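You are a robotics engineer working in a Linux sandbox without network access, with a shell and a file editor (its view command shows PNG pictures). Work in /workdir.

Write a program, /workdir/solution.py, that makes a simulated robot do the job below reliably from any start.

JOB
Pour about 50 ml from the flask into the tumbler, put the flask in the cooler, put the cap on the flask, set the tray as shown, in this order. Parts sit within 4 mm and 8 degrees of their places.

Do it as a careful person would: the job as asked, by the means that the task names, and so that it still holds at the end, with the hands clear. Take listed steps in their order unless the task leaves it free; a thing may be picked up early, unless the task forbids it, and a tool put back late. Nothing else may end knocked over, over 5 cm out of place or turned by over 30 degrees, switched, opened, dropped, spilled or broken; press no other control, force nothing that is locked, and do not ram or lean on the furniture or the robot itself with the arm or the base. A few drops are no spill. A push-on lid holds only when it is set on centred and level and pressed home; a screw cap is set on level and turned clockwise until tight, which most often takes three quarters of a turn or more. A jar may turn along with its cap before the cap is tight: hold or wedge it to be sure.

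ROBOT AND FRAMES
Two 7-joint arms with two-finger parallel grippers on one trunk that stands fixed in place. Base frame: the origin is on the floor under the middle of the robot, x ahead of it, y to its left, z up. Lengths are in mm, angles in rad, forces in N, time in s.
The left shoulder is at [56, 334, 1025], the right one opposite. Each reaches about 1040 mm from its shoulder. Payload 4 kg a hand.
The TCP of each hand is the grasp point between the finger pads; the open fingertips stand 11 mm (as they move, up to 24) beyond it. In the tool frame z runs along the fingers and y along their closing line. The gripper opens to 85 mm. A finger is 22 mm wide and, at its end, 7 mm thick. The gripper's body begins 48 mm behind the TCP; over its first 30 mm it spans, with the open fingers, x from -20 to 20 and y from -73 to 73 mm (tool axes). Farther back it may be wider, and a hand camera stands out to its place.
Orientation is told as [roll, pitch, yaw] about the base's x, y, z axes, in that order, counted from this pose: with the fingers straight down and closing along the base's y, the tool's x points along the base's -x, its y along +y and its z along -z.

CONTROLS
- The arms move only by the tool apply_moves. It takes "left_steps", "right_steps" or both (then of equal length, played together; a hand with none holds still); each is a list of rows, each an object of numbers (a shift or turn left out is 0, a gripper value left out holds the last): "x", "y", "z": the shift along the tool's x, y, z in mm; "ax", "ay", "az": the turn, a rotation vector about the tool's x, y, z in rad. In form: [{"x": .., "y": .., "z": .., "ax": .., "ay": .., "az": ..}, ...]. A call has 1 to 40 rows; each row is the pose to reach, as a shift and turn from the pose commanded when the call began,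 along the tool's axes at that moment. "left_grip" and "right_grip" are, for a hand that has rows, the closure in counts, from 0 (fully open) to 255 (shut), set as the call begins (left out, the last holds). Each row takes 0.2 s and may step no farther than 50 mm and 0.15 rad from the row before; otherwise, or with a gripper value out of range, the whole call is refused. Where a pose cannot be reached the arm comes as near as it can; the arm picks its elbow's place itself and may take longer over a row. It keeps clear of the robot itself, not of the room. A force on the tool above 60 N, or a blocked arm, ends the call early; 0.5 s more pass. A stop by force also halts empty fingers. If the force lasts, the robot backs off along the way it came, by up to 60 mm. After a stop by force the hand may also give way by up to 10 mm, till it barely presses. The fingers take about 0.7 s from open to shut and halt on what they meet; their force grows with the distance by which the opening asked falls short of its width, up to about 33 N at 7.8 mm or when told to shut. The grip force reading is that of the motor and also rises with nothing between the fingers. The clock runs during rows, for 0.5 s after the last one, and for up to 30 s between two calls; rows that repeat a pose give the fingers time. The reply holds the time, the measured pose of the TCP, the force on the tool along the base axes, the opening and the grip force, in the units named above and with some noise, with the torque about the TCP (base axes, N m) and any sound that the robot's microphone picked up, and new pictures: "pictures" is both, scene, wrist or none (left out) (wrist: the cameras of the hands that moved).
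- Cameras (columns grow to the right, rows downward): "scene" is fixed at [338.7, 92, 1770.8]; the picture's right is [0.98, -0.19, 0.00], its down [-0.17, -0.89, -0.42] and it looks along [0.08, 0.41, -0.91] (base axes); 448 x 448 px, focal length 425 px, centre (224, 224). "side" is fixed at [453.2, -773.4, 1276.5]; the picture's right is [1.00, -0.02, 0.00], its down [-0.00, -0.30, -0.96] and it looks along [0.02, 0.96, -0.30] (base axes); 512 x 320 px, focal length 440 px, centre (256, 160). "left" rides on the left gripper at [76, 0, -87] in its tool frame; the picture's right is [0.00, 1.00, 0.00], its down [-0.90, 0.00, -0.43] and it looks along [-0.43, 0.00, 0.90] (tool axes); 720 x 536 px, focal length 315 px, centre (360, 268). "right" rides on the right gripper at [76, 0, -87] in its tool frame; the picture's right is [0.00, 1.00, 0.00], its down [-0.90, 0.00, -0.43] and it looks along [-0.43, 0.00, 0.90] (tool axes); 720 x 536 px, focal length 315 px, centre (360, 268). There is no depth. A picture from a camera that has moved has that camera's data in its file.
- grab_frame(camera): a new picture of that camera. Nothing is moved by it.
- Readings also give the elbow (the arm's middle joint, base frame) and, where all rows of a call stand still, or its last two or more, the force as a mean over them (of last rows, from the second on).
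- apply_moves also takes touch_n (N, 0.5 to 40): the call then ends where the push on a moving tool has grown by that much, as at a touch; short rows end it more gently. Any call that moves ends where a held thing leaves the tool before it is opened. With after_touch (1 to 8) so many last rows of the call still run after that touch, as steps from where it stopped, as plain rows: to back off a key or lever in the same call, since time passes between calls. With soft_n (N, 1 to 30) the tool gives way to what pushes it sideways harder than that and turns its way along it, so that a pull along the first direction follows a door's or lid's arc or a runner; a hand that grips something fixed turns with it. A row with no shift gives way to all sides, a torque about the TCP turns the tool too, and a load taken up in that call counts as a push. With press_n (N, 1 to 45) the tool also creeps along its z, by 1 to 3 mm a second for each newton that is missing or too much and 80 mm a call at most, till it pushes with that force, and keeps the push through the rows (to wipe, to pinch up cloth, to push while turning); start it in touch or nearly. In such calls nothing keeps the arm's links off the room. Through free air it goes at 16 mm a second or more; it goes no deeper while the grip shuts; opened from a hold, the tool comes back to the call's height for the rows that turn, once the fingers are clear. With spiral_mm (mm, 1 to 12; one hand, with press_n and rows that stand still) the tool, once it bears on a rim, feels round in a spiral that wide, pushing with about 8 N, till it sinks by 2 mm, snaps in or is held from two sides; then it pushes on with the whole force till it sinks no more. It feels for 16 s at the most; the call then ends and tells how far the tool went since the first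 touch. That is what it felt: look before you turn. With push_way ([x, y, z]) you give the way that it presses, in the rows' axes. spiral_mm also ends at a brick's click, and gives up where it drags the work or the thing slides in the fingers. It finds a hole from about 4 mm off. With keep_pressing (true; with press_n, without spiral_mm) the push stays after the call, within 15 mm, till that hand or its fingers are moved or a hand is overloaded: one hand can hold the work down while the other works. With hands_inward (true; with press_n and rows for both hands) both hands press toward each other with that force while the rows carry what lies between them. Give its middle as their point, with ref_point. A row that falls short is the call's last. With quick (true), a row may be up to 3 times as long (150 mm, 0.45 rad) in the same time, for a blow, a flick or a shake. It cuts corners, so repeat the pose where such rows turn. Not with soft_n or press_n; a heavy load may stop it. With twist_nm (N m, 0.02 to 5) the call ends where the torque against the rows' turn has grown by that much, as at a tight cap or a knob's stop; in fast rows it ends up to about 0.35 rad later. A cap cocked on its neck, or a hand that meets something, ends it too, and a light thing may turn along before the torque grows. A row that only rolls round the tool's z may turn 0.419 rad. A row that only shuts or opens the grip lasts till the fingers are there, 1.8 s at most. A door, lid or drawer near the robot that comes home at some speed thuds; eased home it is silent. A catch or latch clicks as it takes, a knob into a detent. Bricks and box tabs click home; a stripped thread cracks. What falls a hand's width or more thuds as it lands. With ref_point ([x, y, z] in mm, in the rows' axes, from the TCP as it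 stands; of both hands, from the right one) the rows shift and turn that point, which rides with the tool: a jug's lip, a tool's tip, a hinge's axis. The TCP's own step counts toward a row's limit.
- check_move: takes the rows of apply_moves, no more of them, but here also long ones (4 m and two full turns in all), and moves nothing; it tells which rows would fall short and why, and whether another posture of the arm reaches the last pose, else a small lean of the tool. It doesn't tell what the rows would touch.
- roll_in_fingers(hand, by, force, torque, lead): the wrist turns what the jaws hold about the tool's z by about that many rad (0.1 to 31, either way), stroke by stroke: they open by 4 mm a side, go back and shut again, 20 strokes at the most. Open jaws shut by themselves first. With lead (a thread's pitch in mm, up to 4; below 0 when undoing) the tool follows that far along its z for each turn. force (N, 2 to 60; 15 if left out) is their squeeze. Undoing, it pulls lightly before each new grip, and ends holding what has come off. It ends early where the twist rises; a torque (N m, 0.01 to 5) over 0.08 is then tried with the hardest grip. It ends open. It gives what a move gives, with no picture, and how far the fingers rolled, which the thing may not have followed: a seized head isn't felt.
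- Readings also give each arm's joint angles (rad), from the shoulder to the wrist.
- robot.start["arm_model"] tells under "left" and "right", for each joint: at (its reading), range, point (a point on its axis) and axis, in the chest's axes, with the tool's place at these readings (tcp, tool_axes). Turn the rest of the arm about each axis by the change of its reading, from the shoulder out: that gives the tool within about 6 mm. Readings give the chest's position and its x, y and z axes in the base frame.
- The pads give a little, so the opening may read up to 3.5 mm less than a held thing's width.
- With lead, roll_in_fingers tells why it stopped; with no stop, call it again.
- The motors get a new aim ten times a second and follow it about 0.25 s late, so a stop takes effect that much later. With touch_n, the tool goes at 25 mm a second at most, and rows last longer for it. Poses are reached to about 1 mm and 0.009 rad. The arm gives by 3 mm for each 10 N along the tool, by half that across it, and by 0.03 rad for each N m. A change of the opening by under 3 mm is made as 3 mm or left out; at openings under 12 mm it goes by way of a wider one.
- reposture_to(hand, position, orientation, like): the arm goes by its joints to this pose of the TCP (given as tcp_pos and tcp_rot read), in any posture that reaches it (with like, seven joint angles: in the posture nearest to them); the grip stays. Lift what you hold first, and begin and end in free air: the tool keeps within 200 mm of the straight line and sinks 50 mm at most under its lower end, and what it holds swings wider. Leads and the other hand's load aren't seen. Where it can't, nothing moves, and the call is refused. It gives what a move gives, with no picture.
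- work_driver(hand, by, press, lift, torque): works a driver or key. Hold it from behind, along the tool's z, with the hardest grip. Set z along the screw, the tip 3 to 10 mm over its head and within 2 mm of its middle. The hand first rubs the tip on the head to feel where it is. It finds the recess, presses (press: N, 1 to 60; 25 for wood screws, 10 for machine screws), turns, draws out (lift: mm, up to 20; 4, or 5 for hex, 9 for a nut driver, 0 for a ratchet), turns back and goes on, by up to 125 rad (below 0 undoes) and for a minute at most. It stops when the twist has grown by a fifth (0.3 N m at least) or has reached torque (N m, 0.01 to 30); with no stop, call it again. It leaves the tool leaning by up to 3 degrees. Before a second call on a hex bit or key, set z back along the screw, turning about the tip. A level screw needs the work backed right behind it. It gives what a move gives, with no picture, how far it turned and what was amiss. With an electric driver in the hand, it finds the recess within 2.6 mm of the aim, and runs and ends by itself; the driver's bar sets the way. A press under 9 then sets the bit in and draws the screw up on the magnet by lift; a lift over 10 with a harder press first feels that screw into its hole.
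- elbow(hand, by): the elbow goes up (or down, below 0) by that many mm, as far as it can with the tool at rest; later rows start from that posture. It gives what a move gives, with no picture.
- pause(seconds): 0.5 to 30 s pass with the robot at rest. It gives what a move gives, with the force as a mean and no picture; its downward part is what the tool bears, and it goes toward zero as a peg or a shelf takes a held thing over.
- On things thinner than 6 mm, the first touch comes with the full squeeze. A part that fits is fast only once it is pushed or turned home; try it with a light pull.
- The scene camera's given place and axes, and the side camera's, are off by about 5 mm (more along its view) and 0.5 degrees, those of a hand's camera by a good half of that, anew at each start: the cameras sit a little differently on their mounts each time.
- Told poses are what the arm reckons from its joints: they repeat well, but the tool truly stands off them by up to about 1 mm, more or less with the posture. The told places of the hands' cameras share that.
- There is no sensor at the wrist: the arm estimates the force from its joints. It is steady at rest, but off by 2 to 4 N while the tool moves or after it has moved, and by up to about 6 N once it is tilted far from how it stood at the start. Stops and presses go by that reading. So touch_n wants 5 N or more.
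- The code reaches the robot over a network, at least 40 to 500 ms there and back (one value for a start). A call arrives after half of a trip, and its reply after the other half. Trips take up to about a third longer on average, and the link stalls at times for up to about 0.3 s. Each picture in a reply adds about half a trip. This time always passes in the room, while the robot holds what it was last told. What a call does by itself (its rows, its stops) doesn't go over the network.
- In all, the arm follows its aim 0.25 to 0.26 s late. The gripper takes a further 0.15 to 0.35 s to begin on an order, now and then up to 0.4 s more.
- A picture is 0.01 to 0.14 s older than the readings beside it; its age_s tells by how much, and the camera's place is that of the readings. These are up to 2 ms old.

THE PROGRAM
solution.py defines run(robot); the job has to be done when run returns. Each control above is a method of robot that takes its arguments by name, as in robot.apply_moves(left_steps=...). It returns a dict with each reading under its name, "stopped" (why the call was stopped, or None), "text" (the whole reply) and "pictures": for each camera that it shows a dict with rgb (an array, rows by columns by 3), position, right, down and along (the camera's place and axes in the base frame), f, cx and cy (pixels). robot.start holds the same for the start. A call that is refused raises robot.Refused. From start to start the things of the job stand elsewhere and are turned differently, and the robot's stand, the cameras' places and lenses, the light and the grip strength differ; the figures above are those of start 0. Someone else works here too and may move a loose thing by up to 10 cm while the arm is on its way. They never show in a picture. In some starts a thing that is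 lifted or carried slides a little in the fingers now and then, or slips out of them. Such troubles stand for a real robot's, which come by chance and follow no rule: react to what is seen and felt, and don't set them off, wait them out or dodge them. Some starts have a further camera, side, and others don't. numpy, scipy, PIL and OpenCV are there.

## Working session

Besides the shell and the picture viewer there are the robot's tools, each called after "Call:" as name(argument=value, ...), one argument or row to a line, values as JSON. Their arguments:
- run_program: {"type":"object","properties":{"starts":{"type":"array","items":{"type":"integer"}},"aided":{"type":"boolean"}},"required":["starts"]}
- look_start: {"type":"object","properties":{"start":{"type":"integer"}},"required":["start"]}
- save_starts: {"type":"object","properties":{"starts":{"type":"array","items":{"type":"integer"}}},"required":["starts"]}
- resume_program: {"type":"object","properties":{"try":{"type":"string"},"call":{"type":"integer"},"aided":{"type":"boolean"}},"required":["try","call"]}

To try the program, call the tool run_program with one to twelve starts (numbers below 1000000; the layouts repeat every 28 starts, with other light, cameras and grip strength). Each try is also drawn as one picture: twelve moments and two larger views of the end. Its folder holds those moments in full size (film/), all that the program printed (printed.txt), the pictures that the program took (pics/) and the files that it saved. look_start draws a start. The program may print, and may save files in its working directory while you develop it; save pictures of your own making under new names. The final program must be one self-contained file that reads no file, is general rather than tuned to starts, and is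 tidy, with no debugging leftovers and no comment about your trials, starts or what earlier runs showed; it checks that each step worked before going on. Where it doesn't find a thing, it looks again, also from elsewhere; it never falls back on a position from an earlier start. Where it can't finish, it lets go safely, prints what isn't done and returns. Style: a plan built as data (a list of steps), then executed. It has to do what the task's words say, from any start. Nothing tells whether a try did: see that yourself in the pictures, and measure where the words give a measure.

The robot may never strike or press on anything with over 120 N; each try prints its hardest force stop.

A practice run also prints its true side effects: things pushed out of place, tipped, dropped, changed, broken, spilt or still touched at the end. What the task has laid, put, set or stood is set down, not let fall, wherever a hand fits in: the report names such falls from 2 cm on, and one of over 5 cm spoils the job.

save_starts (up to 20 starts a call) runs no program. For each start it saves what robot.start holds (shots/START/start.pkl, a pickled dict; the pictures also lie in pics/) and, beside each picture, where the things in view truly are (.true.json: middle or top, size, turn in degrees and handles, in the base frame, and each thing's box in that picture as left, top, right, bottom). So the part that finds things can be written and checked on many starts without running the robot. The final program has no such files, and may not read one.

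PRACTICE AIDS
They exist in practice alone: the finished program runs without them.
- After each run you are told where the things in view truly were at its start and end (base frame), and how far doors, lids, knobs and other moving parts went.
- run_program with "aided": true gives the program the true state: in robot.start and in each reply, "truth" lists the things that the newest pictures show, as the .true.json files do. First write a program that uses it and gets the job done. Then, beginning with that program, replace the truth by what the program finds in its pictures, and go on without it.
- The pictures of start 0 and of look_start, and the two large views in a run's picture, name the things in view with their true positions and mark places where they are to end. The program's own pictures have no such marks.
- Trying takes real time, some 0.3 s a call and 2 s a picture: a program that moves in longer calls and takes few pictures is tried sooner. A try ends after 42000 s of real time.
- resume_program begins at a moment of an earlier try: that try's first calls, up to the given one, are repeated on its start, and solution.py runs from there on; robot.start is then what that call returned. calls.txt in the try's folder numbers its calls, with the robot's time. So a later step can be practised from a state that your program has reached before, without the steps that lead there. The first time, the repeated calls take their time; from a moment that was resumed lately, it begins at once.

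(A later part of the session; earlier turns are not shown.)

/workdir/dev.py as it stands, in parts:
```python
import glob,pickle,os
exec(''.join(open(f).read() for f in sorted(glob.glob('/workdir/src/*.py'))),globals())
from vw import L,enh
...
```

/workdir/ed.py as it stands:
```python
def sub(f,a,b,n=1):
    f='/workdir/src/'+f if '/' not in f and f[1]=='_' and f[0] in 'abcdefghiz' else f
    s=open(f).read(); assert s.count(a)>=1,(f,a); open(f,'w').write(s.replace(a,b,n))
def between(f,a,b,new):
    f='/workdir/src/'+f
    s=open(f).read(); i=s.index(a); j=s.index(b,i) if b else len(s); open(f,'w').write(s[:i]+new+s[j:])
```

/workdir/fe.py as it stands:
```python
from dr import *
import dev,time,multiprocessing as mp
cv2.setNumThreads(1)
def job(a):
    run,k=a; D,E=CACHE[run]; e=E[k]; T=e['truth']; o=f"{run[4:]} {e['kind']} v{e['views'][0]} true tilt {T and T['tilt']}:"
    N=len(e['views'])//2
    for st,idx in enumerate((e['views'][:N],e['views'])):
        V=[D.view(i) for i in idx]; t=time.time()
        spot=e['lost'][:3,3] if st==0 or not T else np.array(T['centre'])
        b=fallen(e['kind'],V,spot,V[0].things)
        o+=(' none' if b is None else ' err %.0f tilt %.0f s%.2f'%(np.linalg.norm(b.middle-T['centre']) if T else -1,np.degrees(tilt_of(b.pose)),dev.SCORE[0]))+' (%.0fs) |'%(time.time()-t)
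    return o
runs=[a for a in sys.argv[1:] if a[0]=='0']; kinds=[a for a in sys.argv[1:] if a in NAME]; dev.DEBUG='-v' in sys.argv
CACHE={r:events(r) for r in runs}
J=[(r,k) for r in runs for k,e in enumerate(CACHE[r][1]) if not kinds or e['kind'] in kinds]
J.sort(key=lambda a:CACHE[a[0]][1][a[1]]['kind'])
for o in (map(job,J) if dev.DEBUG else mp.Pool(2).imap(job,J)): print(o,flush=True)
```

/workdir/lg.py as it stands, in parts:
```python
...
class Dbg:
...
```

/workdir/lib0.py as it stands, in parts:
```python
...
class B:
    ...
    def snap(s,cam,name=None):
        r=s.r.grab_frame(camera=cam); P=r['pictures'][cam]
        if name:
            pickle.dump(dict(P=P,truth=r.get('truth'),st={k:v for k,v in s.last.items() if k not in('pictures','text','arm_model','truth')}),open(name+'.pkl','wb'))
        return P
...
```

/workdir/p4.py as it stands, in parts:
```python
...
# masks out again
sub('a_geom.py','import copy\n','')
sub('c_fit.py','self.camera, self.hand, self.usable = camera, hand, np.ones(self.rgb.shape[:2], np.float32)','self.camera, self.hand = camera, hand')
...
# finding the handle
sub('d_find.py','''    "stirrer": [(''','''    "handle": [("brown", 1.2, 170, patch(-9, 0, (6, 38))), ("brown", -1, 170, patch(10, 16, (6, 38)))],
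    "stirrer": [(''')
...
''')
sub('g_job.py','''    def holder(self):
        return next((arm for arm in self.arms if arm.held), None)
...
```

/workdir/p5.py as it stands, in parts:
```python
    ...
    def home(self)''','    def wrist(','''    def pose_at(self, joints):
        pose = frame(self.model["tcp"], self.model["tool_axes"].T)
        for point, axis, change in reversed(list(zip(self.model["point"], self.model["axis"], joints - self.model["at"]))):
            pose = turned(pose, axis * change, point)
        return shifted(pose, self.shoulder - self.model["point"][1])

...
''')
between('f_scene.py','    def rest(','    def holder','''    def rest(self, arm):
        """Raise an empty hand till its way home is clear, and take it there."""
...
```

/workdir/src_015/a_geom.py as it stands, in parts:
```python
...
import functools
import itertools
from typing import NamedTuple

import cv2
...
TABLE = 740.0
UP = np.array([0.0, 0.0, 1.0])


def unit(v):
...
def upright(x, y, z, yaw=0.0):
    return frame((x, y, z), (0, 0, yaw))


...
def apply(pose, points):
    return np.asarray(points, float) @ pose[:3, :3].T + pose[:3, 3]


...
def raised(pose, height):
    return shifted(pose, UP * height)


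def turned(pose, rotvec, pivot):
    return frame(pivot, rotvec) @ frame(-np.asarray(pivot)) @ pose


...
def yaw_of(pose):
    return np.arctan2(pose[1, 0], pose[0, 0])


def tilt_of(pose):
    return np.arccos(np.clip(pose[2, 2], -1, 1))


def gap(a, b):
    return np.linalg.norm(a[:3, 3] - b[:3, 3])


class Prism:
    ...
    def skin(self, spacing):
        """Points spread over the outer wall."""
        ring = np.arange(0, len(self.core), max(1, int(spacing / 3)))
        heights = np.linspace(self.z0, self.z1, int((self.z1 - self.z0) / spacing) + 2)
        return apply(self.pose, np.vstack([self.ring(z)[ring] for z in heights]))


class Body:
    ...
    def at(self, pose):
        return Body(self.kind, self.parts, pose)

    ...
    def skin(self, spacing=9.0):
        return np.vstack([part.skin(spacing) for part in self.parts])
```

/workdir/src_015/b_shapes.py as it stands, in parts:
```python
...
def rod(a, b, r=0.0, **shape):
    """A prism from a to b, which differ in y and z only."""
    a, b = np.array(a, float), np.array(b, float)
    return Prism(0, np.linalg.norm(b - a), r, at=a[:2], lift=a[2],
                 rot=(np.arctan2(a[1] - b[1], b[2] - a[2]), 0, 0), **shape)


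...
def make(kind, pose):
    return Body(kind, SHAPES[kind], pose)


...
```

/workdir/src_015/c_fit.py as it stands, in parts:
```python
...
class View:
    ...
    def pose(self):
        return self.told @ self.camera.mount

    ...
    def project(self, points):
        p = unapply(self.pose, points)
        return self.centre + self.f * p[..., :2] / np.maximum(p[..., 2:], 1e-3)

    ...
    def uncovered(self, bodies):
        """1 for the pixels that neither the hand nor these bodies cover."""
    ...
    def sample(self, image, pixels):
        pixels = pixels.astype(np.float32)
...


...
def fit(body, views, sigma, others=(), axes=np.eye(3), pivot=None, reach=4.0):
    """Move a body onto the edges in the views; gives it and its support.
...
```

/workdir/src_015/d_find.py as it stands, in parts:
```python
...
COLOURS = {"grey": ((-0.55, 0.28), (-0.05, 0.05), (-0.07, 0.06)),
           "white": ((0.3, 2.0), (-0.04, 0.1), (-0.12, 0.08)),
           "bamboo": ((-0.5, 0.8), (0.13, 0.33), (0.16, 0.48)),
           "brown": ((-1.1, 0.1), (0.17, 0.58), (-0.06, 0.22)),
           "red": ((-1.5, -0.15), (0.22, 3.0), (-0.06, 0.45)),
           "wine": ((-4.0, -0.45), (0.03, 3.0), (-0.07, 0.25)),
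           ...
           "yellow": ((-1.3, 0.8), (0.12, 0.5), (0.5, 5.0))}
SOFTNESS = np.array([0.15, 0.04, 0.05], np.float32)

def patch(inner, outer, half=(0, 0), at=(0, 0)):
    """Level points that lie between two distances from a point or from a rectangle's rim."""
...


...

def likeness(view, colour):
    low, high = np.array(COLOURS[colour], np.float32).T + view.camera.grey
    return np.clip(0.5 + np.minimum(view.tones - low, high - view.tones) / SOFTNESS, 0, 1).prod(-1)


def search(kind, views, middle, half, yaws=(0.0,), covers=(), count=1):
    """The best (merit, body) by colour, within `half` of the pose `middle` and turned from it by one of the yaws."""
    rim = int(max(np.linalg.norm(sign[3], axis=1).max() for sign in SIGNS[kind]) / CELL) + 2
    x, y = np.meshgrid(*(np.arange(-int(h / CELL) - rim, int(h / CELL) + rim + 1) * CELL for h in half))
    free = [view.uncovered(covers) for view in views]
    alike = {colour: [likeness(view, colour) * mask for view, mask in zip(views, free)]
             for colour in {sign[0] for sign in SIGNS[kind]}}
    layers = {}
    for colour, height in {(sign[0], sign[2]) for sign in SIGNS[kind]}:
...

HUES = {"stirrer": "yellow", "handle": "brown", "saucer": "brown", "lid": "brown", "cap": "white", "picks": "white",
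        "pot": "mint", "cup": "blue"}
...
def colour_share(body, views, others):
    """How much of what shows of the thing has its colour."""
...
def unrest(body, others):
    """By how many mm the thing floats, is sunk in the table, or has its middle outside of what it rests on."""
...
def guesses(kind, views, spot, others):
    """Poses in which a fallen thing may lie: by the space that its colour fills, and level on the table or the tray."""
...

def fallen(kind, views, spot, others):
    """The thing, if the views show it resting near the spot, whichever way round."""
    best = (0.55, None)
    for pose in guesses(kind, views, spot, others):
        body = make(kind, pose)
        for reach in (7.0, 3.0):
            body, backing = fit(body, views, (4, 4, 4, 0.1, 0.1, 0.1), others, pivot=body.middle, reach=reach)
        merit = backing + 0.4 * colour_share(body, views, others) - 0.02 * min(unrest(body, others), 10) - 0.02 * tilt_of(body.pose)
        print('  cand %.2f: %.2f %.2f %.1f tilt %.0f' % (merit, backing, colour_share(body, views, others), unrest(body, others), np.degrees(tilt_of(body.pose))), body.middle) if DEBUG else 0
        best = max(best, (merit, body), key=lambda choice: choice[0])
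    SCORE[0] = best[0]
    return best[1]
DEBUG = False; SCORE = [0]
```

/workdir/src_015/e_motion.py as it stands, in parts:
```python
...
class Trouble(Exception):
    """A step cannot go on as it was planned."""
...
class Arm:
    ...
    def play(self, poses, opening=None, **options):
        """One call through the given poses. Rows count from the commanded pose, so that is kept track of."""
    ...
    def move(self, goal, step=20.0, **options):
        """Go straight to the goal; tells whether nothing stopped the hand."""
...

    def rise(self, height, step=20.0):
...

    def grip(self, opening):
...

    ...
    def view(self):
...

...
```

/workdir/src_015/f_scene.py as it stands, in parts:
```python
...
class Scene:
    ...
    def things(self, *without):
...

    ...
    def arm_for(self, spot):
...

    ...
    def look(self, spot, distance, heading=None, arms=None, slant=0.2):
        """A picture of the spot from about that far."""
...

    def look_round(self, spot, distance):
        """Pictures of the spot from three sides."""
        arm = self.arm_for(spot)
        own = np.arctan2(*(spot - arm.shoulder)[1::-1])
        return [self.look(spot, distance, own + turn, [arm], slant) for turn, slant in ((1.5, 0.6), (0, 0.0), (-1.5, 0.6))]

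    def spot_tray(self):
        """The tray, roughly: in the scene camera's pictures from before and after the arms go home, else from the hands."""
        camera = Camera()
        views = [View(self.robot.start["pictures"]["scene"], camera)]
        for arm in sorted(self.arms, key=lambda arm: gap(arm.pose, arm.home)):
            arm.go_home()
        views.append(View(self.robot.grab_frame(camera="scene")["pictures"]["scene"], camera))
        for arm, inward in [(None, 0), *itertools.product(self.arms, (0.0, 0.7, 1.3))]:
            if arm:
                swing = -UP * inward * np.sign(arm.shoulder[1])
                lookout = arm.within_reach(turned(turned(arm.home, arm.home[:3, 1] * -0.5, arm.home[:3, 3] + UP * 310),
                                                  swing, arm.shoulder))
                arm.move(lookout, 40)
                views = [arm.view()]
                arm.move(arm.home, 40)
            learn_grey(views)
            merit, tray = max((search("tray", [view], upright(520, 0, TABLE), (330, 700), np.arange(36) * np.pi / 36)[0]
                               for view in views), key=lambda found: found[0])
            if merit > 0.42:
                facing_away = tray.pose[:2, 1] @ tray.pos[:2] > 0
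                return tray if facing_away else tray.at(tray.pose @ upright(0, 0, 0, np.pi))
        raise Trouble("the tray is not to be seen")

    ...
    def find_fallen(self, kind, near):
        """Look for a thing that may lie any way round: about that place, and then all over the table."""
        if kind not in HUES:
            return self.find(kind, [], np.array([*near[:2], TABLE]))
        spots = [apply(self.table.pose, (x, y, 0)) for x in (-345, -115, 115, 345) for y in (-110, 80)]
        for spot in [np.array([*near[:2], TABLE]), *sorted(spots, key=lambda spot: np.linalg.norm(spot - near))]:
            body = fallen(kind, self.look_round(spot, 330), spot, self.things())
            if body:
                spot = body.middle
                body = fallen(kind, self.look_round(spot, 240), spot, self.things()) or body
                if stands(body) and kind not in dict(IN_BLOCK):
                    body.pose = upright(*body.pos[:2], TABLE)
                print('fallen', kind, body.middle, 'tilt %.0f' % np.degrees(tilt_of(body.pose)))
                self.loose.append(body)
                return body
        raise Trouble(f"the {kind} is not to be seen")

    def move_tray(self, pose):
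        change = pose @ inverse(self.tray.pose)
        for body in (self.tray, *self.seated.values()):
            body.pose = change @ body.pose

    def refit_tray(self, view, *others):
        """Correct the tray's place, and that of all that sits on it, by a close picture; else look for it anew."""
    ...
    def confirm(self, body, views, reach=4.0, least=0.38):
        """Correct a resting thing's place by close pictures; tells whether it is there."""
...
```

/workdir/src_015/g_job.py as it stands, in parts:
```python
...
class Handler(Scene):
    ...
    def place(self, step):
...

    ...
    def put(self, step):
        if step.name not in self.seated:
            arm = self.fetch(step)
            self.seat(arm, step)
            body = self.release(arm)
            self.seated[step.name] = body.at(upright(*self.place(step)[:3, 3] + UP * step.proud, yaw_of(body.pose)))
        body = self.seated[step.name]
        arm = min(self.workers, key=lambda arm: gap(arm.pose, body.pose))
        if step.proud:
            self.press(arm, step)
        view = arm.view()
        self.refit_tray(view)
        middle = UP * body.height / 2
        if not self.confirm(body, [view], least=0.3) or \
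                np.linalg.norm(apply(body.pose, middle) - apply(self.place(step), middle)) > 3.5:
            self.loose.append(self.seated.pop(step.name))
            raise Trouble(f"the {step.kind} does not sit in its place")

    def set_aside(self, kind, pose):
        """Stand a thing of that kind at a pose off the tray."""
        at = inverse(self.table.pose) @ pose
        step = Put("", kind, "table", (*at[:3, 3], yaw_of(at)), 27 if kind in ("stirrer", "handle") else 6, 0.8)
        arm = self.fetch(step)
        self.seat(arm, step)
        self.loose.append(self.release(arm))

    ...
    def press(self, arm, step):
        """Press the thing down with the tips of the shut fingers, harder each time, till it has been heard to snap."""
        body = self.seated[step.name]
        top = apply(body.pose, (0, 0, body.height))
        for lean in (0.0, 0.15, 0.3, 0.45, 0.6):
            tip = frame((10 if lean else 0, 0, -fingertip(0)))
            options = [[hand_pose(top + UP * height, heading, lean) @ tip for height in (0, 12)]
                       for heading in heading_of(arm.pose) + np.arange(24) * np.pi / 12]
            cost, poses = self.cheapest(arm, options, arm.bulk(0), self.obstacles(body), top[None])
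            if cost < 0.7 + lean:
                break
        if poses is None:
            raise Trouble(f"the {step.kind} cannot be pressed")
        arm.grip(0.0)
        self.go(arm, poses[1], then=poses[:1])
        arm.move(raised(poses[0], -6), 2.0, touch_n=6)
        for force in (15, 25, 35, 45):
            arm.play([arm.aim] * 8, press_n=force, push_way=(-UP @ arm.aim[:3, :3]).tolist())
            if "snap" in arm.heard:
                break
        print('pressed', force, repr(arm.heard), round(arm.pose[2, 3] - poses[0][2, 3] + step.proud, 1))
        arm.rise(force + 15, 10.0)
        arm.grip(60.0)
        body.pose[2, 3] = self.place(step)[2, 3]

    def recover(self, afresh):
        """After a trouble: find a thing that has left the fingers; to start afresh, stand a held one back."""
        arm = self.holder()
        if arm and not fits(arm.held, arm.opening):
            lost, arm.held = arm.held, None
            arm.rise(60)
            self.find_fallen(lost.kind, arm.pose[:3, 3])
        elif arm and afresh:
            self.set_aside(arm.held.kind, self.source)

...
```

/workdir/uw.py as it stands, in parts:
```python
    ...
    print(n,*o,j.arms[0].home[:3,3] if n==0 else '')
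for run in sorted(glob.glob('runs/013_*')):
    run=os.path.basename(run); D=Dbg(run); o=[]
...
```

View /workdir/tmp/v.png

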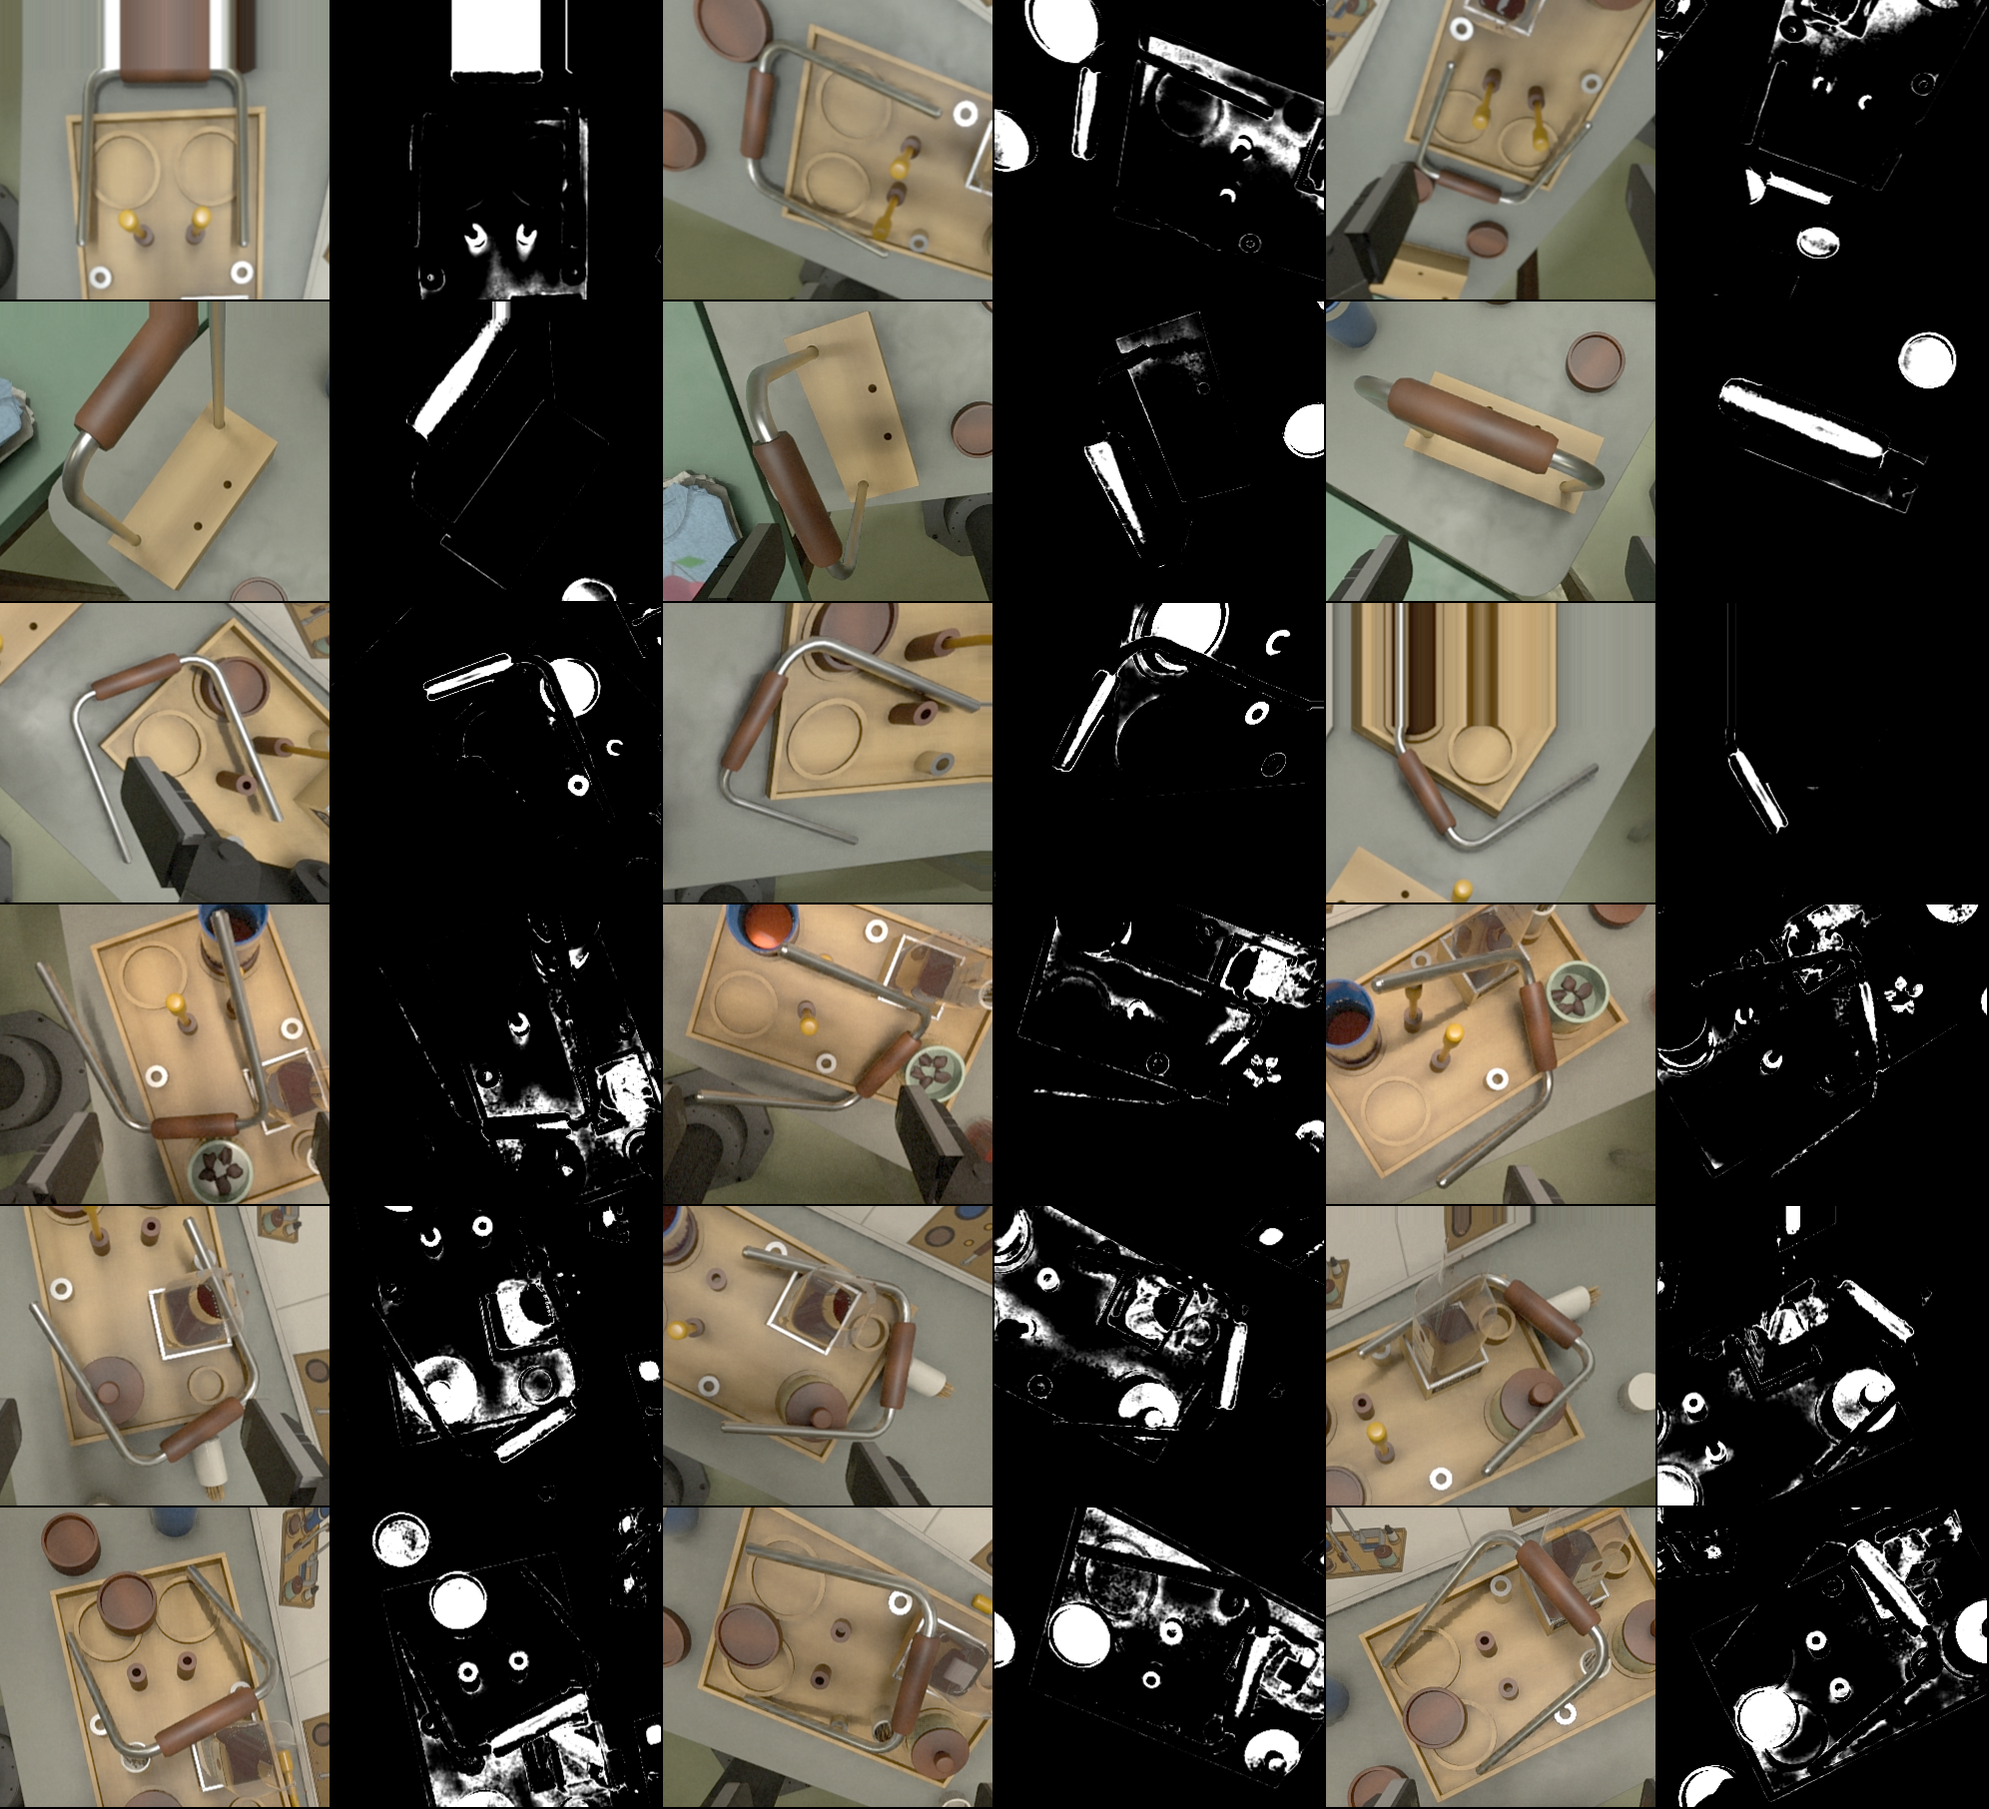

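```bash
cd /workdir && cat > hc.py <<'E'
from dr import *
import glob
img=np.full((600,1200,3),255,np.uint8)
def dots(T,col):
    for t in T[::max(1,len(T)//400)]:
        cv2.circle(img,(int(100+t[1]*400),int(500-t[2]*500)),1,col,-1); cv2.circle(img,(int(700+t[1]*400),int(150-t[0]*200)),1,col,-1)
for r in sorted(glob.glob('runs/013_*'))+sorted(glob.glob('runs/015_*')):
    D=Dbg(r[5:]); last=D.view(min(12,len(D.views)-1)); H=[b for b in last.things if b.kind=='handle']; tray=last.things[0]
    if not H: continue
    for i in range(8):
        v=D.view(i); v.camera=last.camera if D.views[i]['side']==D.views[min(12,len(D.views)-1)]['side'] else None
        if v.camera is None: continue
        free=v.uncovered(())
        P=apply(H[0].pose,np.vstack([rod((0,-38,165),(0,38,165),8.).skin(3.)])); px=v.project(P)[None]
        T=v.sample(v.tones,px)[v.sample(free,px)>.9]-v.camera.grey
        if len(T): dots(T[::8],(200,0,0))
        P=apply(tray.pose,np.c_[patch(-90,0,(145,90)),[8]*len(patch(-90,0,(145,90)))])[::40]; px=v.project(P)[None]
        T=v.sample(v.tones,px)[v.sample(free,px)>.9]-v.camera.grey
        if len(T): dots(T[::4],(0,160,0))
for k in range(0,12,2):
    cv2.putText(img,str(k/10),(100+k*40,590),0,.4,(0,0,0)); cv2.putText(img,str(k/10),(700+k*40,590),0,.4,(0,0,0)); cv2.putText(img,str(k/10),(0,500-k*50),0,.4,(0,0,0)); cv2.putText(img,str(-k/5),(620,150+k*40),0,.4,(0,0,0))
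cv2.imwrite('tmp/v.png',img[...,::-1])
E
python3 hc.py
```

```text
(no output)
```

View /workdir/tmp/v.png

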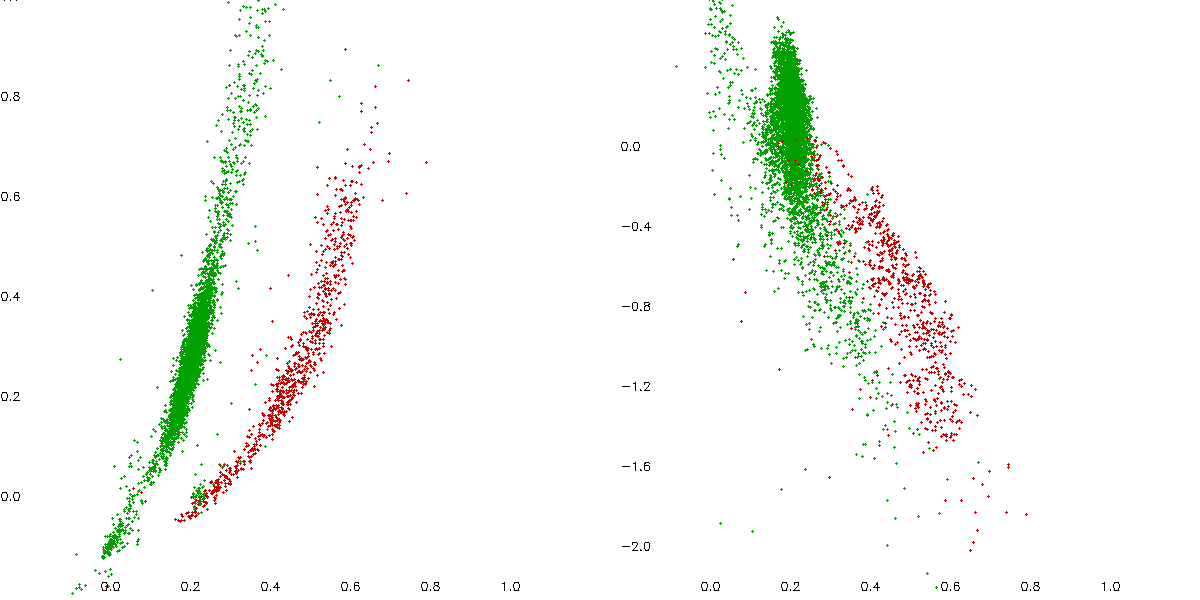

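```bash
cd /workdir && python3 - <<'E'
from ed import *
sub('d_find.py','''           "red": (''','''           "wood": ((-1.9, 0.15), (0.2, 0.65), (-0.1, 0.75)),
           "red": (''')
sub('d_find.py','''SOFTNESS = ''','''# Wood is told from the tray's shadows by its red less that share of its yellow.
SHEARS = {"wood": 0.35}
SOFTNESS = ''')
between('d_find.py','def likeness(','def search(','''def likeness(view, colour):
    low, high = np.array(COLOURS[colour], np.float32).T
    tones = view.tones - view.camera.grey
    tones[..., 1] -= SHEARS.get(colour, 0) * tones[..., 2]
    return np.clip(0.5 + np.minimum(tones - low, high - tones) / SOFTNESS, 0, 1).prod(-1)


''')
sub('d_find.py','"handle": "brown", "saucer": "brown", "lid": "brown"','"handle": "wood", "saucer": "wood", "lid": "wood"')
E
time python3 fe.py 015_start{52,60,69,31,35,5} handle saucer lid
```

```text
start52 handle v162 true tilt 107: err 33 tilt 88 s0.57 (13s) | err 2 tilt 107 s0.93 (18s) |
start60 handle v209 true tilt 0: err 9 tilt 9 s0.66 (12s) | err 1 tilt 0 s1.03 (22s) |
start69 handle v133 true tilt 90: err 1 tilt 89 s1.02 (10s) | err 1 tilt 90 s1.03 (19s) |
start31 handle v153 true tilt 121: err 2 tilt 120 s0.84 (13s) | err 2 tilt 122 s0.94 (23s) |
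start35 handle v393 true tilt 107: err 32 tilt 83 s0.84 (12s) | err 1 tilt 107 s0.89 (20s) |
start5 handle v129 true tilt 66: err 1 tilt 66 s1.11 (13s) | err 1 tilt 66 s1.10 (26s) |
start52 lid v69 true tilt 0: err 1 tilt 4 s1.27 (5s) | err 1 tilt 2 s1.20 (9s) |
start60 lid v95 true tilt 0: err 2 tilt 2 s1.18 (6s) | err 2 tilt 3 s1.18 (13s) |
start69 lid v61 true tilt 0: err 1 tilt 2 s1.21 (7s) | err 0 tilt 2 s1.20 (11s) |
start31 lid v71 true tilt 74: err 1 tilt 75 s1.19 (6s) | err 1 tilt 74 s1.18 (10s) |
start35 lid v239 true tilt 0: err 1 tilt 3 s1.19 (6s) | err 1 tilt 3 s1.18 (11s) |
start5 lid v88 true tilt 0: err 1 tilt 3 s1.23 (6s) | err 2 tilt 2 s1.22 (10s) |
start52 saucer v53 true tilt 0: err 1 tilt 2 s1.28 (8s) | err 1 tilt 1 s1.23 (14s) |
start60 saucer v79 true tilt 0: err 1 tilt 2 s1.20 (8s) | err 1 tilt 0 s1.15 (14s) |
start69 saucer v38 true tilt 0: err 2 tilt 2 s1.11 (8s) | err 2 tilt 4 s1.14 (16s) |
start31 saucer v32 true tilt 0: err 2 tilt 5 s1.16 (7s) | err 1 tilt 1 s1.16 (14s) |
start31 saucer v48 true tilt 0: err 1 tilt 1 s1.16 (8s) | err 1 tilt 2 s1.16 (14s) |
start35 saucer v191 true tilt 0: err 1 tilt 5 s1.18 (7s) | err 0 tilt 2 s1.19 (12s) |
start35 saucer v207 true tilt 0: err 0 tilt 4 s1.03 (8s) | err 1 tilt 1 s1.10 (13s) |
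start5 saucer v63 true tilt 0: err 2 tilt 3 s1.22 (7s) | err 1 tilt 4 s1.18 (11s) |
real	4m0.436s
user	7m42.712s
sys	0m8.453s
```

```bash
cd /workdir && python3 - <<'E'
from ed import *
between('d_find.py','def fallen(',None,'''def fallen(kind, views, spot, others):
    """(merit, body) for the likeliest way in which the thing rests near the spot."""
    def tried(pose, tilt=0.1):
        body = make(kind, pose)
        for reach in (7.0, 3.0):
            body, backing = fit(body, views, (4, 4, 4, tilt, tilt, 0.1), others, pivot=body.middle, reach=reach)
        return backing + 0.4 * colour_share(body, views, others) - 0.02 * min(unrest(body, others), 10) - 0.5 * tilt, body

    merit, body = max(map(tried, guesses(kind, views, spot, others)), key=first, default=(0.0, None))
    if body is None:
        return merit, body
    choices = [(merit, body), tried(turned(body.pose, body.pose[:3, 0] * np.pi, body.middle))]
    choices += [tried(upright(*body.pos, yaw_of(body.pose)), 0.0) for _, body in choices if tilt_of(body.pose) < 0.12]
    return max(choices, key=first)
''')
sub('a_geom.py','import itertools\n','import itertools\nimport operator\n')
sub('a_geom.py','UP = np.array([0.0, 0.0, 1.0])\n','UP = np.array([0.0, 0.0, 1.0])\nfirst = operator.itemgetter(0)\n')
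import re,glob
for f in glob.glob('src/*.py'):
    s=open(f).read(); s2=re.sub(r'key=lambda (\w+): \1\[0\]\)',r'key=first)',s); open(f,'w').write(s2)
between('f_scene.py','    def look_round(','    def spot_tray(','''    def look_round(self, spot, distance):
        """Pictures of the spot from above and from three sides."""
        arm = self.arm_for(spot)
        own = np.arctan2(*(spot - arm.shoulder)[1::-1])
        return [self.look(spot, distance, own + turn, [arm], slant)
                for turn, slant in ((0, 0.0), (1.4, 0.9), (0, 0.9), (-1.4, 0.9))]

''')
between('f_scene.py','        for spot in [np.array([*near[:2], TABLE]), *sorted','    def move_tray(','''        for spot in [near, *sorted(spots, key=lambda spot: np.linalg.norm(spot - near))]:
            views = self.look_round(np.array([*spot[:2], TABLE + 40]), 350)
            merit, rough = fallen(kind, views, spot, self.things())
            if merit > 0.55:
                self.loose.append(rough)
                views = views[::2] + self.look_round(rough.middle, 260)
                self.loose.remove(rough)
                merit, body = fallen(kind, views, rough.middle, self.things())
                print('fallen', kind, '%.2f' % merit, body and (body.middle, 'tilt %.0f' % np.degrees(tilt_of(body.pose))))
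                if merit > 0.72:
                    self.loose.append(body)
                    return body
        raise Trouble(f"the {kind} is not to be seen")

''')
between('g_job.py','        if step.proud:\n            self.press','    def set_aside(','''        if not (self.press(arm, step) if step.proud else self.inspect(arm, step)):
            self.loose.append(self.seated.pop(step.name))
            raise Trouble(f"the {step.kind} does not sit in its place")

    def inspect(self, arm, step):
        """Whether a picture shows the step's thing in its place."""
        body, view = self.seated[step.name], arm.view()
        self.refit_tray(view)
        return self.confirm(body, [view], least=0.3) and \\
            np.linalg.norm(body.middle - body.at(self.place(step)).middle) < 3.5

''')
sub('g_job.py','''"""Press the thing down with the tips of the shut fingers, harder each time, till it has been heard to snap."""''','''"""Press the thing down with the tips of the shut fingers, harder each time; tells whether it snapped home.

        A thing that is not met at its height lies askew or elsewhere, and is not pressed.
        """''')
between('g_job.py','        arm.move(raised(poses[0], -6), 2.0, touch_n=6)','    def recover(','''        met = not arm.move(raised(poses[0], -8), 2.0, touch_n=6) and arm.pose[2, 3] < poses[0][2, 3] + 2
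        for force in (15, 25, 35, 45) if met else ():
            arm.play([arm.aim] * 8, press_n=force, push_way=(-UP @ arm.aim[:3, :3]).tolist())
            if "snap" in arm.heard or gap(arm.pose, poses[0]) > 9:
                break
        print('pressed', met, repr(arm.heard), round(arm.pose[2, 3] - poses[0][2, 3] + step.proud, 1))
        arm.rise(40, 10.0)
        arm.grip(60.0)
        if "snap" in arm.heard:
            body.pose[2, 3] = self.place(step)[2, 3]
        return "snap" in arm.heard

''')
s=open('fe.py').read()
s=s.replace("b=fallen(","sc,b=fallen(").replace("dev.SCORE[0]","sc"); open('fe.py','w').write(s)
s=open('dr.py').read().replace('j<i+7','j<i+9'); open('dr.py','w').write(s)
E
cat fake.py ff.py; grep -n "key=" src/*.py | cut -c1-170
```

```text
"""planner-only dry run on all layouts"""
import sys,time,pickle
import dev
from dev import *
import truth
class R:
    class Refused(Exception): pass
    def __init__(s,n):
        s.start=pickle.load(open(f'shots/{n}/start.pkl','rb')); s.P={h:tool_pose(s.start,h) for h in('left','right')}; s.w={h:85. for h in s.P}; s.rows=0; s.job=None; s.low=99
    def rep(s):
        o={'stopped':None,'text':'','heard':'snap'}
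        for h,P in s.P.items():
            o[h+'_tcp_pos']=P[:3,3].copy(); o[h+'_tcp_rot']=Rotation.from_matrix(P[:3,:3]@np.diag([-1.,1,-1])).as_euler('xyz'); o[h+'_grip_width']=s.w[h]; o[h+'_joint angles']=[0,1,0,1,0,1,0]; o[h+'_elbow']=[0,0,2000]
        return o
    def apply_moves(s,**k):
        for h in s.P:
            if h+'_steps' in k:
                r=k[h+'_steps']; s.rows+=len(r); assert len(r)<=40; last=np.eye(4)
                for x in r:
                    T=frame([x[c] for c in 'xyz'],[x['a'+c] for c in 'xyz'])
                    if stride(last,T,50,.15)>1: raise s.Refused('step')
                    last=T
                s.P[h]=s.P[h]@T
                if h+'_grip' in k: s.w[h]=85.7-.337*k[h+'_grip'] if k[h+'_grip']<250 else s.want
        return s.rep()
    def check_move(s,**k): return s.rep()
    def reposture_to(s,hand,position,orientation,like):
        s.P[hand]=tool_pose({hand+'_tcp_pos':position,hand+'_tcp_rot':orientation},hand); return s.rep()
def setup(n):
    r=R(n); j=Job(r); T=truth.things(n); B=truebodies(T); seen=[]
    for b in B:
        if not any(o.kind==b.kind and gap(o.pose,b.pose)<8 for o in seen): seen.append(b)
    j.tray=[b for b in seen if b.kind=='tray'][0]; j.loose=[b for b in seen if b.kind not in('tray','block')]
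    h=[b for b in j.loose if b.kind=='handle'][0]; st=[b for b in j.loose if b.kind=='stirrer'][0]
    if unapply(h.pose,st.pos)[0]<0: h.pose=h.pose@upright(0,0,0,np.pi)
    j.loose.append(make('block',h.pose@upright(18,0,-5)))
    tb,lf,cap=L('tmp/rooms.pkl')[n]
    if n in(22,23): tb=tb@upright(0,-15 if n==22 else -35,0)
    if n in(20,22): lf=tb@upright(8,70,0)
    j.table=make('table',tb); j.room=make('neighbours',tb); j.leaflet=make('leaflet',lf)
    if not any(b.kind=='cap' for b in j.loose): j.loose.append(make('cap',cap))
    for k in set(LOOSE):
      while sum(b.kind==k for b in j.loose)<LOOSE.count(k):
        if k!='cap': print('missing',k)
        c=[make(k,j.tray.pose@upright(x,y,0)) for x in range(190,400,20) for y in range(-130,120,20)]
        j.loose.append(max(c,key=lambda b:min(85,min(gap(b.pose,o.pose) for o in j.loose))))
    reach={a:np.linalg.norm((a.shoulder-j.tray.pos)[:2]) for a in j.arms}; j.workers=[a for a in j.arms if reach[a]<=max(800,min(reach.values()))]
    j.level=65
    for a in j.arms: r.P[a.name]=a.home; a.state.update(r.rep()); a.aim=a.pose
    return r,j
Arm.view=lambda s: type('V',(),dict(hand=Body('h',[],s.pose)))
def rest(s,a): s.robot.P[a.name]=a.home; a.state.update(s.robot.rep()); a.aim=a.pose
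Job.rest=rest
Job.confirm=lambda *a,**k: True
Job.refit_tray=lambda *a,**k: True
Job.watch=lambda s,arm,*a: arm.view()
_co=Job.close_on
def close_on(s,arm,body,width,least): s.robot.want=width-1; s.note=f"{arm.name[0]}{np.degrees(np.arccos(min(1,-arm.pose[2,2]))):.0f}"; r=_co(s,arm,body,width,least); s.robot.want=0; return r
Job.close_on=close_on
_ch=Job.cheapest
def cheapest(s,*a):
    r=_ch(s,*a); s.cost=r[0]; return r
Job.cheapest=cheapest
_pg=Job.plan_grasp
def gauge(s):
    fl=s.nearest('flask'); arm=min(s.workers,key=lambda a:np.linalg.norm(a.shoulder-fl.pos)); own=np.arctan2(*(fl.pos-arm.shoulder)[1::-1])
    for t in(.9,-.9): s.look(fl.pos+UP*60,250,own+t,[arm],1.)
    return 135.
Job.gauge_flask=gauge
dev.print=lambda *a,**k: LINES.append(a[0]) if 'trying' in str(a[0]) else None
for n in map(int,sys.argv[1:]) if __name__=='__main__' else ():
    r,j=setup(n); t=time.time(); o=[]; LINES=[]; q=iter([0,50]*9); dev.juice_in=lambda *a: next(q)
    for s in PLAN:
        try: carry_out(j,s); o.append(f'{j.note}:{j.cost:.1f}')
        except Trouble as e: o.append(f'FAIL'); break
    print(n,f'{time.time()-t:.0f}s {r.rows}rows',' '.join(o),sorted({l[:12]+l[l.index(':'):-13] for l in LINES}) or '',flush=True)
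"""planner dry run for fallen things"""
from fake import *
import fake
rng=np.random.default_rng(int(sys.argv[1])); n=int(sys.argv[1])
r,j=setup(n); fake.LINES=LINES=[]
for s in PLAN[1:]:
    b=j.nearest(s.kind); tag=''
    if s.kind in('stirrer','handle','picks','cap'):
        for k in range(999):
            rad={'stirrer':6.1,'handle':10.3,'picks':13.5,'cap':18.4}[s.kind]; h={'stirrer':97,'handle':165,'picks':20,'cap':8}[s.kind]
            t=rng.uniform(); p=b.pos*t+j.place(s)[:3,3]*(1-t)+rng.normal(0,30,3)
            P=upright(p[0],p[1],TABLE+rad,rng.uniform(0,6.28))@frame(rot=(0,np.pi/2-(.03 if h>50 else 0),0))@frame((0,0,-h))
            if clearance([P],b.skin(),j.things(b),table=False)>1: break
        b.pose=P; j.loose=[o for o in j.loose if o.kind!=s.kind or o is b or s.name=='near stirrer' or setattr(fake,'SPARE',o)]
        t0=time.time()
        try: carry_out(j,s); print(n,s.name,j.note,'cost %.1f'%j.cost,'%.0fs'%(time.time()-t0),LINES[:2]); LINES.clear()
        except Trouble as e: print(n,s.name,'FAIL',e,'%.0fs'%(time.time()-t0)); j.loose=[o for o in j.loose if o is not b]; j.seated[s.name]=b.at(j.place(s)); [setattr(a,'held',None) for a in j.arms]
        if s.name=='far stirrer': j.loose.append(fake.SPARE)
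    else:
        j.loose.remove(b); j.seated[s.name]=b.at(j.place(s))
src/c_fit.py:195:    return flask.at(max(choices, key=first)[1])
src/d_find.py:115:    return sorted(views, key=shown, reverse=True)[:count]
src/d_find.py:136:    return sorted(out, key=lambda choice: -choice[0] - 2 * choice[1])
src/d_find.py:233:        return sorted(poses, key=lambda pose: -support([Trace(view, make(kind, pose), others, 3) for view in views]))[:8]
src/d_find.py:249:    merit, body = max(map(tried, guesses(kind, views, spot, others)), key=first, default=(0.0, None))
src/d_find.py:254:    return max(choices, key=first)
src/f_scene.py:37:        return min((body for body in self.loose if body.kind == kind), key=lambda body: gap(body.pose, self.tray.pose))
src/f_scene.py:40:        return min(self.workers, key=lambda arm: np.linalg.norm(arm.shoulder - spot))
src/f_scene.py:85:        for _, arm, pose in sorted(choices, key=first):
src/f_scene.py:102:        for arm in sorted(self.arms, key=lambda arm: gap(arm.pose, arm.home)):
src/f_scene.py:115:                               for view in views), key=first)
src/f_scene.py:191:        for spot in [near, *sorted(spots, key=lambda spot: np.linalg.norm(spot - near))]:
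src/g_job.py:112:                         key=first)
src/g_job.py:115:            costed.sort(key=first)
src/g_job.py:137:        for (cost, width, poses), arm in itertools.product(sorted(grasps(body), key=first), self.workers):
src/g_job.py:144:                           key=first)
src/g_job.py:271:        arm = min(self.workers, key=lambda arm: gap(arm.pose, body.pose))
src/h_pour.py:86:                          key=lambda option: option[0] + self.plan_pouring(arm, held, option[1], flask)[0])
```

```bash
cd /workdir && for s in 60 35 5 69 31 52; do echo "== $s"; grep -vE "^(level|tumbler|poured|  |Traceback)" runs/015_start$s/printed.txt | cut -c1-130 | awk '{k=$0; if(k!=p) print; p=k}' | grep -vE "did not arrive \(drop" | head -42; done | cut -c1-120 | sed 's/; trying again//' | head -150
```

```text
== 60
fallen cap [ 807.6 -228.2  780. ] tilt 95
cap on the flask: the cap could not be grasped
FAILED cap on the flask Trouble('the cap could not be grasped') 401
fallen saucer [699.6 133.7 767.8] tilt 91
far saucer: no hand can get at the saucer
FAILED far saucer Trouble('no hand can get at the saucer') 438
near saucer: no hand can get at the saucer
FAILED near saucer Trouble('no hand can get at the saucer') 442
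FAILED cup on the far saucer KeyError('far saucer') 442
KeyError: 'far saucer'
FAILED tumbler on the near saucer KeyError('near saucer') 442
KeyError: 'near saucer'
fallen lid [ 859.2 -368.5  766.6] tilt 38
fallen lid [ 865.5 -366.1  746.7] tilt 171
lid on the pot: no hand can get at the lid
FAILED lid on the pot Trouble('no hand can get at the lid') 520
fallen picks [ 865.  -231.1  887.8] tilt 19
fallen picks [835.4  11.6 832.2] tilt 94
toothpick pot: no hand can get at the picks
FAILED toothpick pot Trouble('no hand can get at the picks') 582
fallen stirrer [620.2 150.  744.7] tilt 86
far stirrer: the stirrer does not sit in its place
fallen stirrer [649.2 -65.5 756. ] tilt 85
near stirrer: the stirrer could not be grasped
fallen stirrer [655.8 -71.6 755.3] tilt 87
near stirrer: the stirrer could not be grasped
handle: the handle is not to be seen
fallen handle [763.5 110.1 847.8] tilt 114
handle: the handle is not to be seen
fallen handle [768.1 116.  843.7] tilt 114
handle: the handle is not to be seen
fallen handle [763.2 111.5 849.9] tilt 113
FAILED handle Trouble('the handle is not to be seen') 1379
juice int 41 | flask in  13 1.5 | plum pot 21 0.9 | far stirr 82 0.8 | near stir 242 1.6
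== 35
juice into the tumbler: there is no room to pour
fallen cap [ 587.2 -245.6  754.5] tilt 63
fallen cap [ 586.4 -248.   755.7] tilt 78
fallen cap [ 589.4 -245.8  754. ] tilt 50
cap on the flask: the cap does not go into its seat
cap on the flask: the cap cannot be brought to its place
cap on the flask: the cap does not go into its seat
FAILED cap on the flask Trouble('the cap does not go into its seat') 584
fallen saucer [673.3 173.7 747.8] tilt 0
fallen saucer [624.4  69.9 767.5] tilt 55
fallen saucer [624.1  62.8 771.4] tilt 136
near saucer: no hand can get at the saucer
FAILED near saucer Trouble('no hand can get at the saucer') 716
FAILED tumbler on the near saucer KeyError('near saucer') 741
KeyError: 'near saucer'
fallen lid [ 658.2 -288.8  760. ] tilt 123
lid on the pot: there is no clear way for the hand
fallen lid [ 665.  -296.5  763.6] tilt 106
fallen lid [ 659.9 -288.5  755. ] tilt 0
pressed 15 'snap' -1.6
fallen picks [ 695.9 -207.8  753.4] tilt 95
toothpick pot: no hand can get at the picks
FAILED toothpick pot Trouble('no hand can get at the picks') 924
far stirrer: the stirrer is not to be seen
far stirrer: the stirrer does not sit in its place
fallen stirrer [686.8  -2.6 810.8] tilt 10
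near stirrer: the stirrer could not be grasped
fallen stirrer [686.7   5.9 804.3] tilt 3
fallen stirrer [589.5 -19.7 760.3] tilt 90
fallen handle [ 709.9 -141.5  835.7] tilt 99
fallen handle [647.1 -61.  827.9] tilt 95
fallen handle [ 671.7 -110.9  788.4] tilt 104
handle: there is no free place to look from
handle: the handle cannot be brought to its place
handle: there is no free place to look from
FAILED handle Trouble('the handle cannot be brought to its place') 1545
juice int 82 | flask in  13 0.3 | far sauce 56 0.7 | cup on th 21 0.9 | plum pot 21 0.7 | lid on th 125 1.9 | far stirr 
== 5
fallen cap [726.2 -34.7 835.3] tilt 77
fallen cap [726.5  47.3 831.7] tilt 101
fallen cap [753.1 -36.3 901.9] tilt 72
fallen cap [725.7  48.8 830.2] tilt 97
cap on the flask: no hand can get at the cap
FAILED cap on the flask Trouble('no hand can get at the cap') 230
fallen saucer [534.4 112.  756.2] tilt 19
fallen saucer [510.7  98.2 749.1] tilt 179
far saucer: no hand can get at the saucer
FAILED far saucer Trouble('no hand can get at the saucer') 303
near saucer: no hand can get at the saucer
FAILED near saucer Trouble('no hand can get at the saucer') 307
FAILED cup on the far saucer KeyError('far saucer') 307
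KeyError: 'far saucer'
FAILED tumbler on the near saucer KeyError('near saucer') 307
KeyError: 'near saucer'
fallen lid [ 585.4 -445.6  759.7] tilt 18
fallen lid [ 583.4 -443.7  755. ] tilt 0
pressed 15 'snap' -1.5
fallen picks [ 714.6 -125.7  798. ] tilt 17
toothpick pot: no hand can get at the picks
FAILED toothpick pot Trouble('no hand can get at the picks') 449
fallen stirrer [ 668.6 -211.9  745.4] tilt 88
far stirrer: no hand can get at the stirrer
FAILED far stirrer Trouble('no hand can get at the stirrer') 489
near stirrer: no hand can get at the stirrer
FAILED near stirrer Trouble('no hand can get at the stirrer') 494
fallen handle [485.4  36.5 826.4] tilt 115
fallen handle [631.1 -33.3 825.7] tilt 93
fallen handle [636.7 -24.3 821.6] tilt 94
fallen handle [558.5  51.9 834.9] tilt 104
fallen handle [491.1   1.6 812.8] tilt 98
handle: the handle is not to be seen
fallen handle [582.6  37.9 857.6] tilt 118
fallen handle [554.5 -59.  807.6] tilt 98
fallen handle [495.2 -11.2 814.2] tilt 96
fallen handle [493.6  35.9 822.2] tilt 103
fallen handle [632.2  -7.  837.4] tilt 106
handle: the handle could not be grasped
fallen handle [519.6  80.3 832.7] tilt 110
fallen handle [555.4  55.  832. ] tilt 105
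fallen handle [624.9  13.  837.6] tilt 110
== 69
fallen cap [ 692.9 -138.6  782.6] tilt 91
cap on the flask: no hand can get at the cap
FAILED cap on the flask Trouble('no hand can get at the cap') 154
fallen saucer [681.   62.7 778.6] tilt 51
fallen saucer [678.5  63.1 775.2] tilt 125
far saucer: no hand can get at the saucer
FAILED far saucer Trouble('no hand can get at the saucer') 212
near saucer: no hand can get at the saucer
FAILED near saucer Trouble('no hand can get at the saucer') 216
FAILED cup on the far saucer KeyError('far saucer') 216
KeyError: 'far saucer'
FAILED tumbler on the near saucer KeyError('near saucer') 216
KeyError: 'near saucer'
fallen lid [ 702.1 -236.7  755.6] tilt 132
fallen lid [ 702.5 -233.2  763.7] tilt 109
pressed 45 '' 3.8
lid on the pot: the lid does not sit in its place
lid on the pot: the lid could not be grasped
FAILED lid on the pot Trouble('the lid could not be grasped') 460
toothpick pot: no hand can get at the picks
FAILED toothpick pot Trouble('no hand can get at the picks') 464
fallen stirrer [668.8  69.7 770.2] tilt 87
fallen stirrer [537.5 251.7 823.7] tilt 9
near stirrer: no hand can get at the stirrer
FAILED near stirrer Trouble('no hand can get at the stirrer') 582
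fallen handle [585.8  72.1 758.9] tilt 91
pressed 25 'snap' 0.3
juice int 48 | flask in  12 0.4 | plum pot 21 0.3 | far stirr 64 2.5 | handle 110 0.2
== 31
fallen cap [ 760.3 -349.1  747.7] tilt 179
cap on the flask: no hand can get at the cap
FAILED cap on the flask Trouble('no hand can get at the cap') 123
fallen saucer [672.8 130.5 749.1] tilt 6
```

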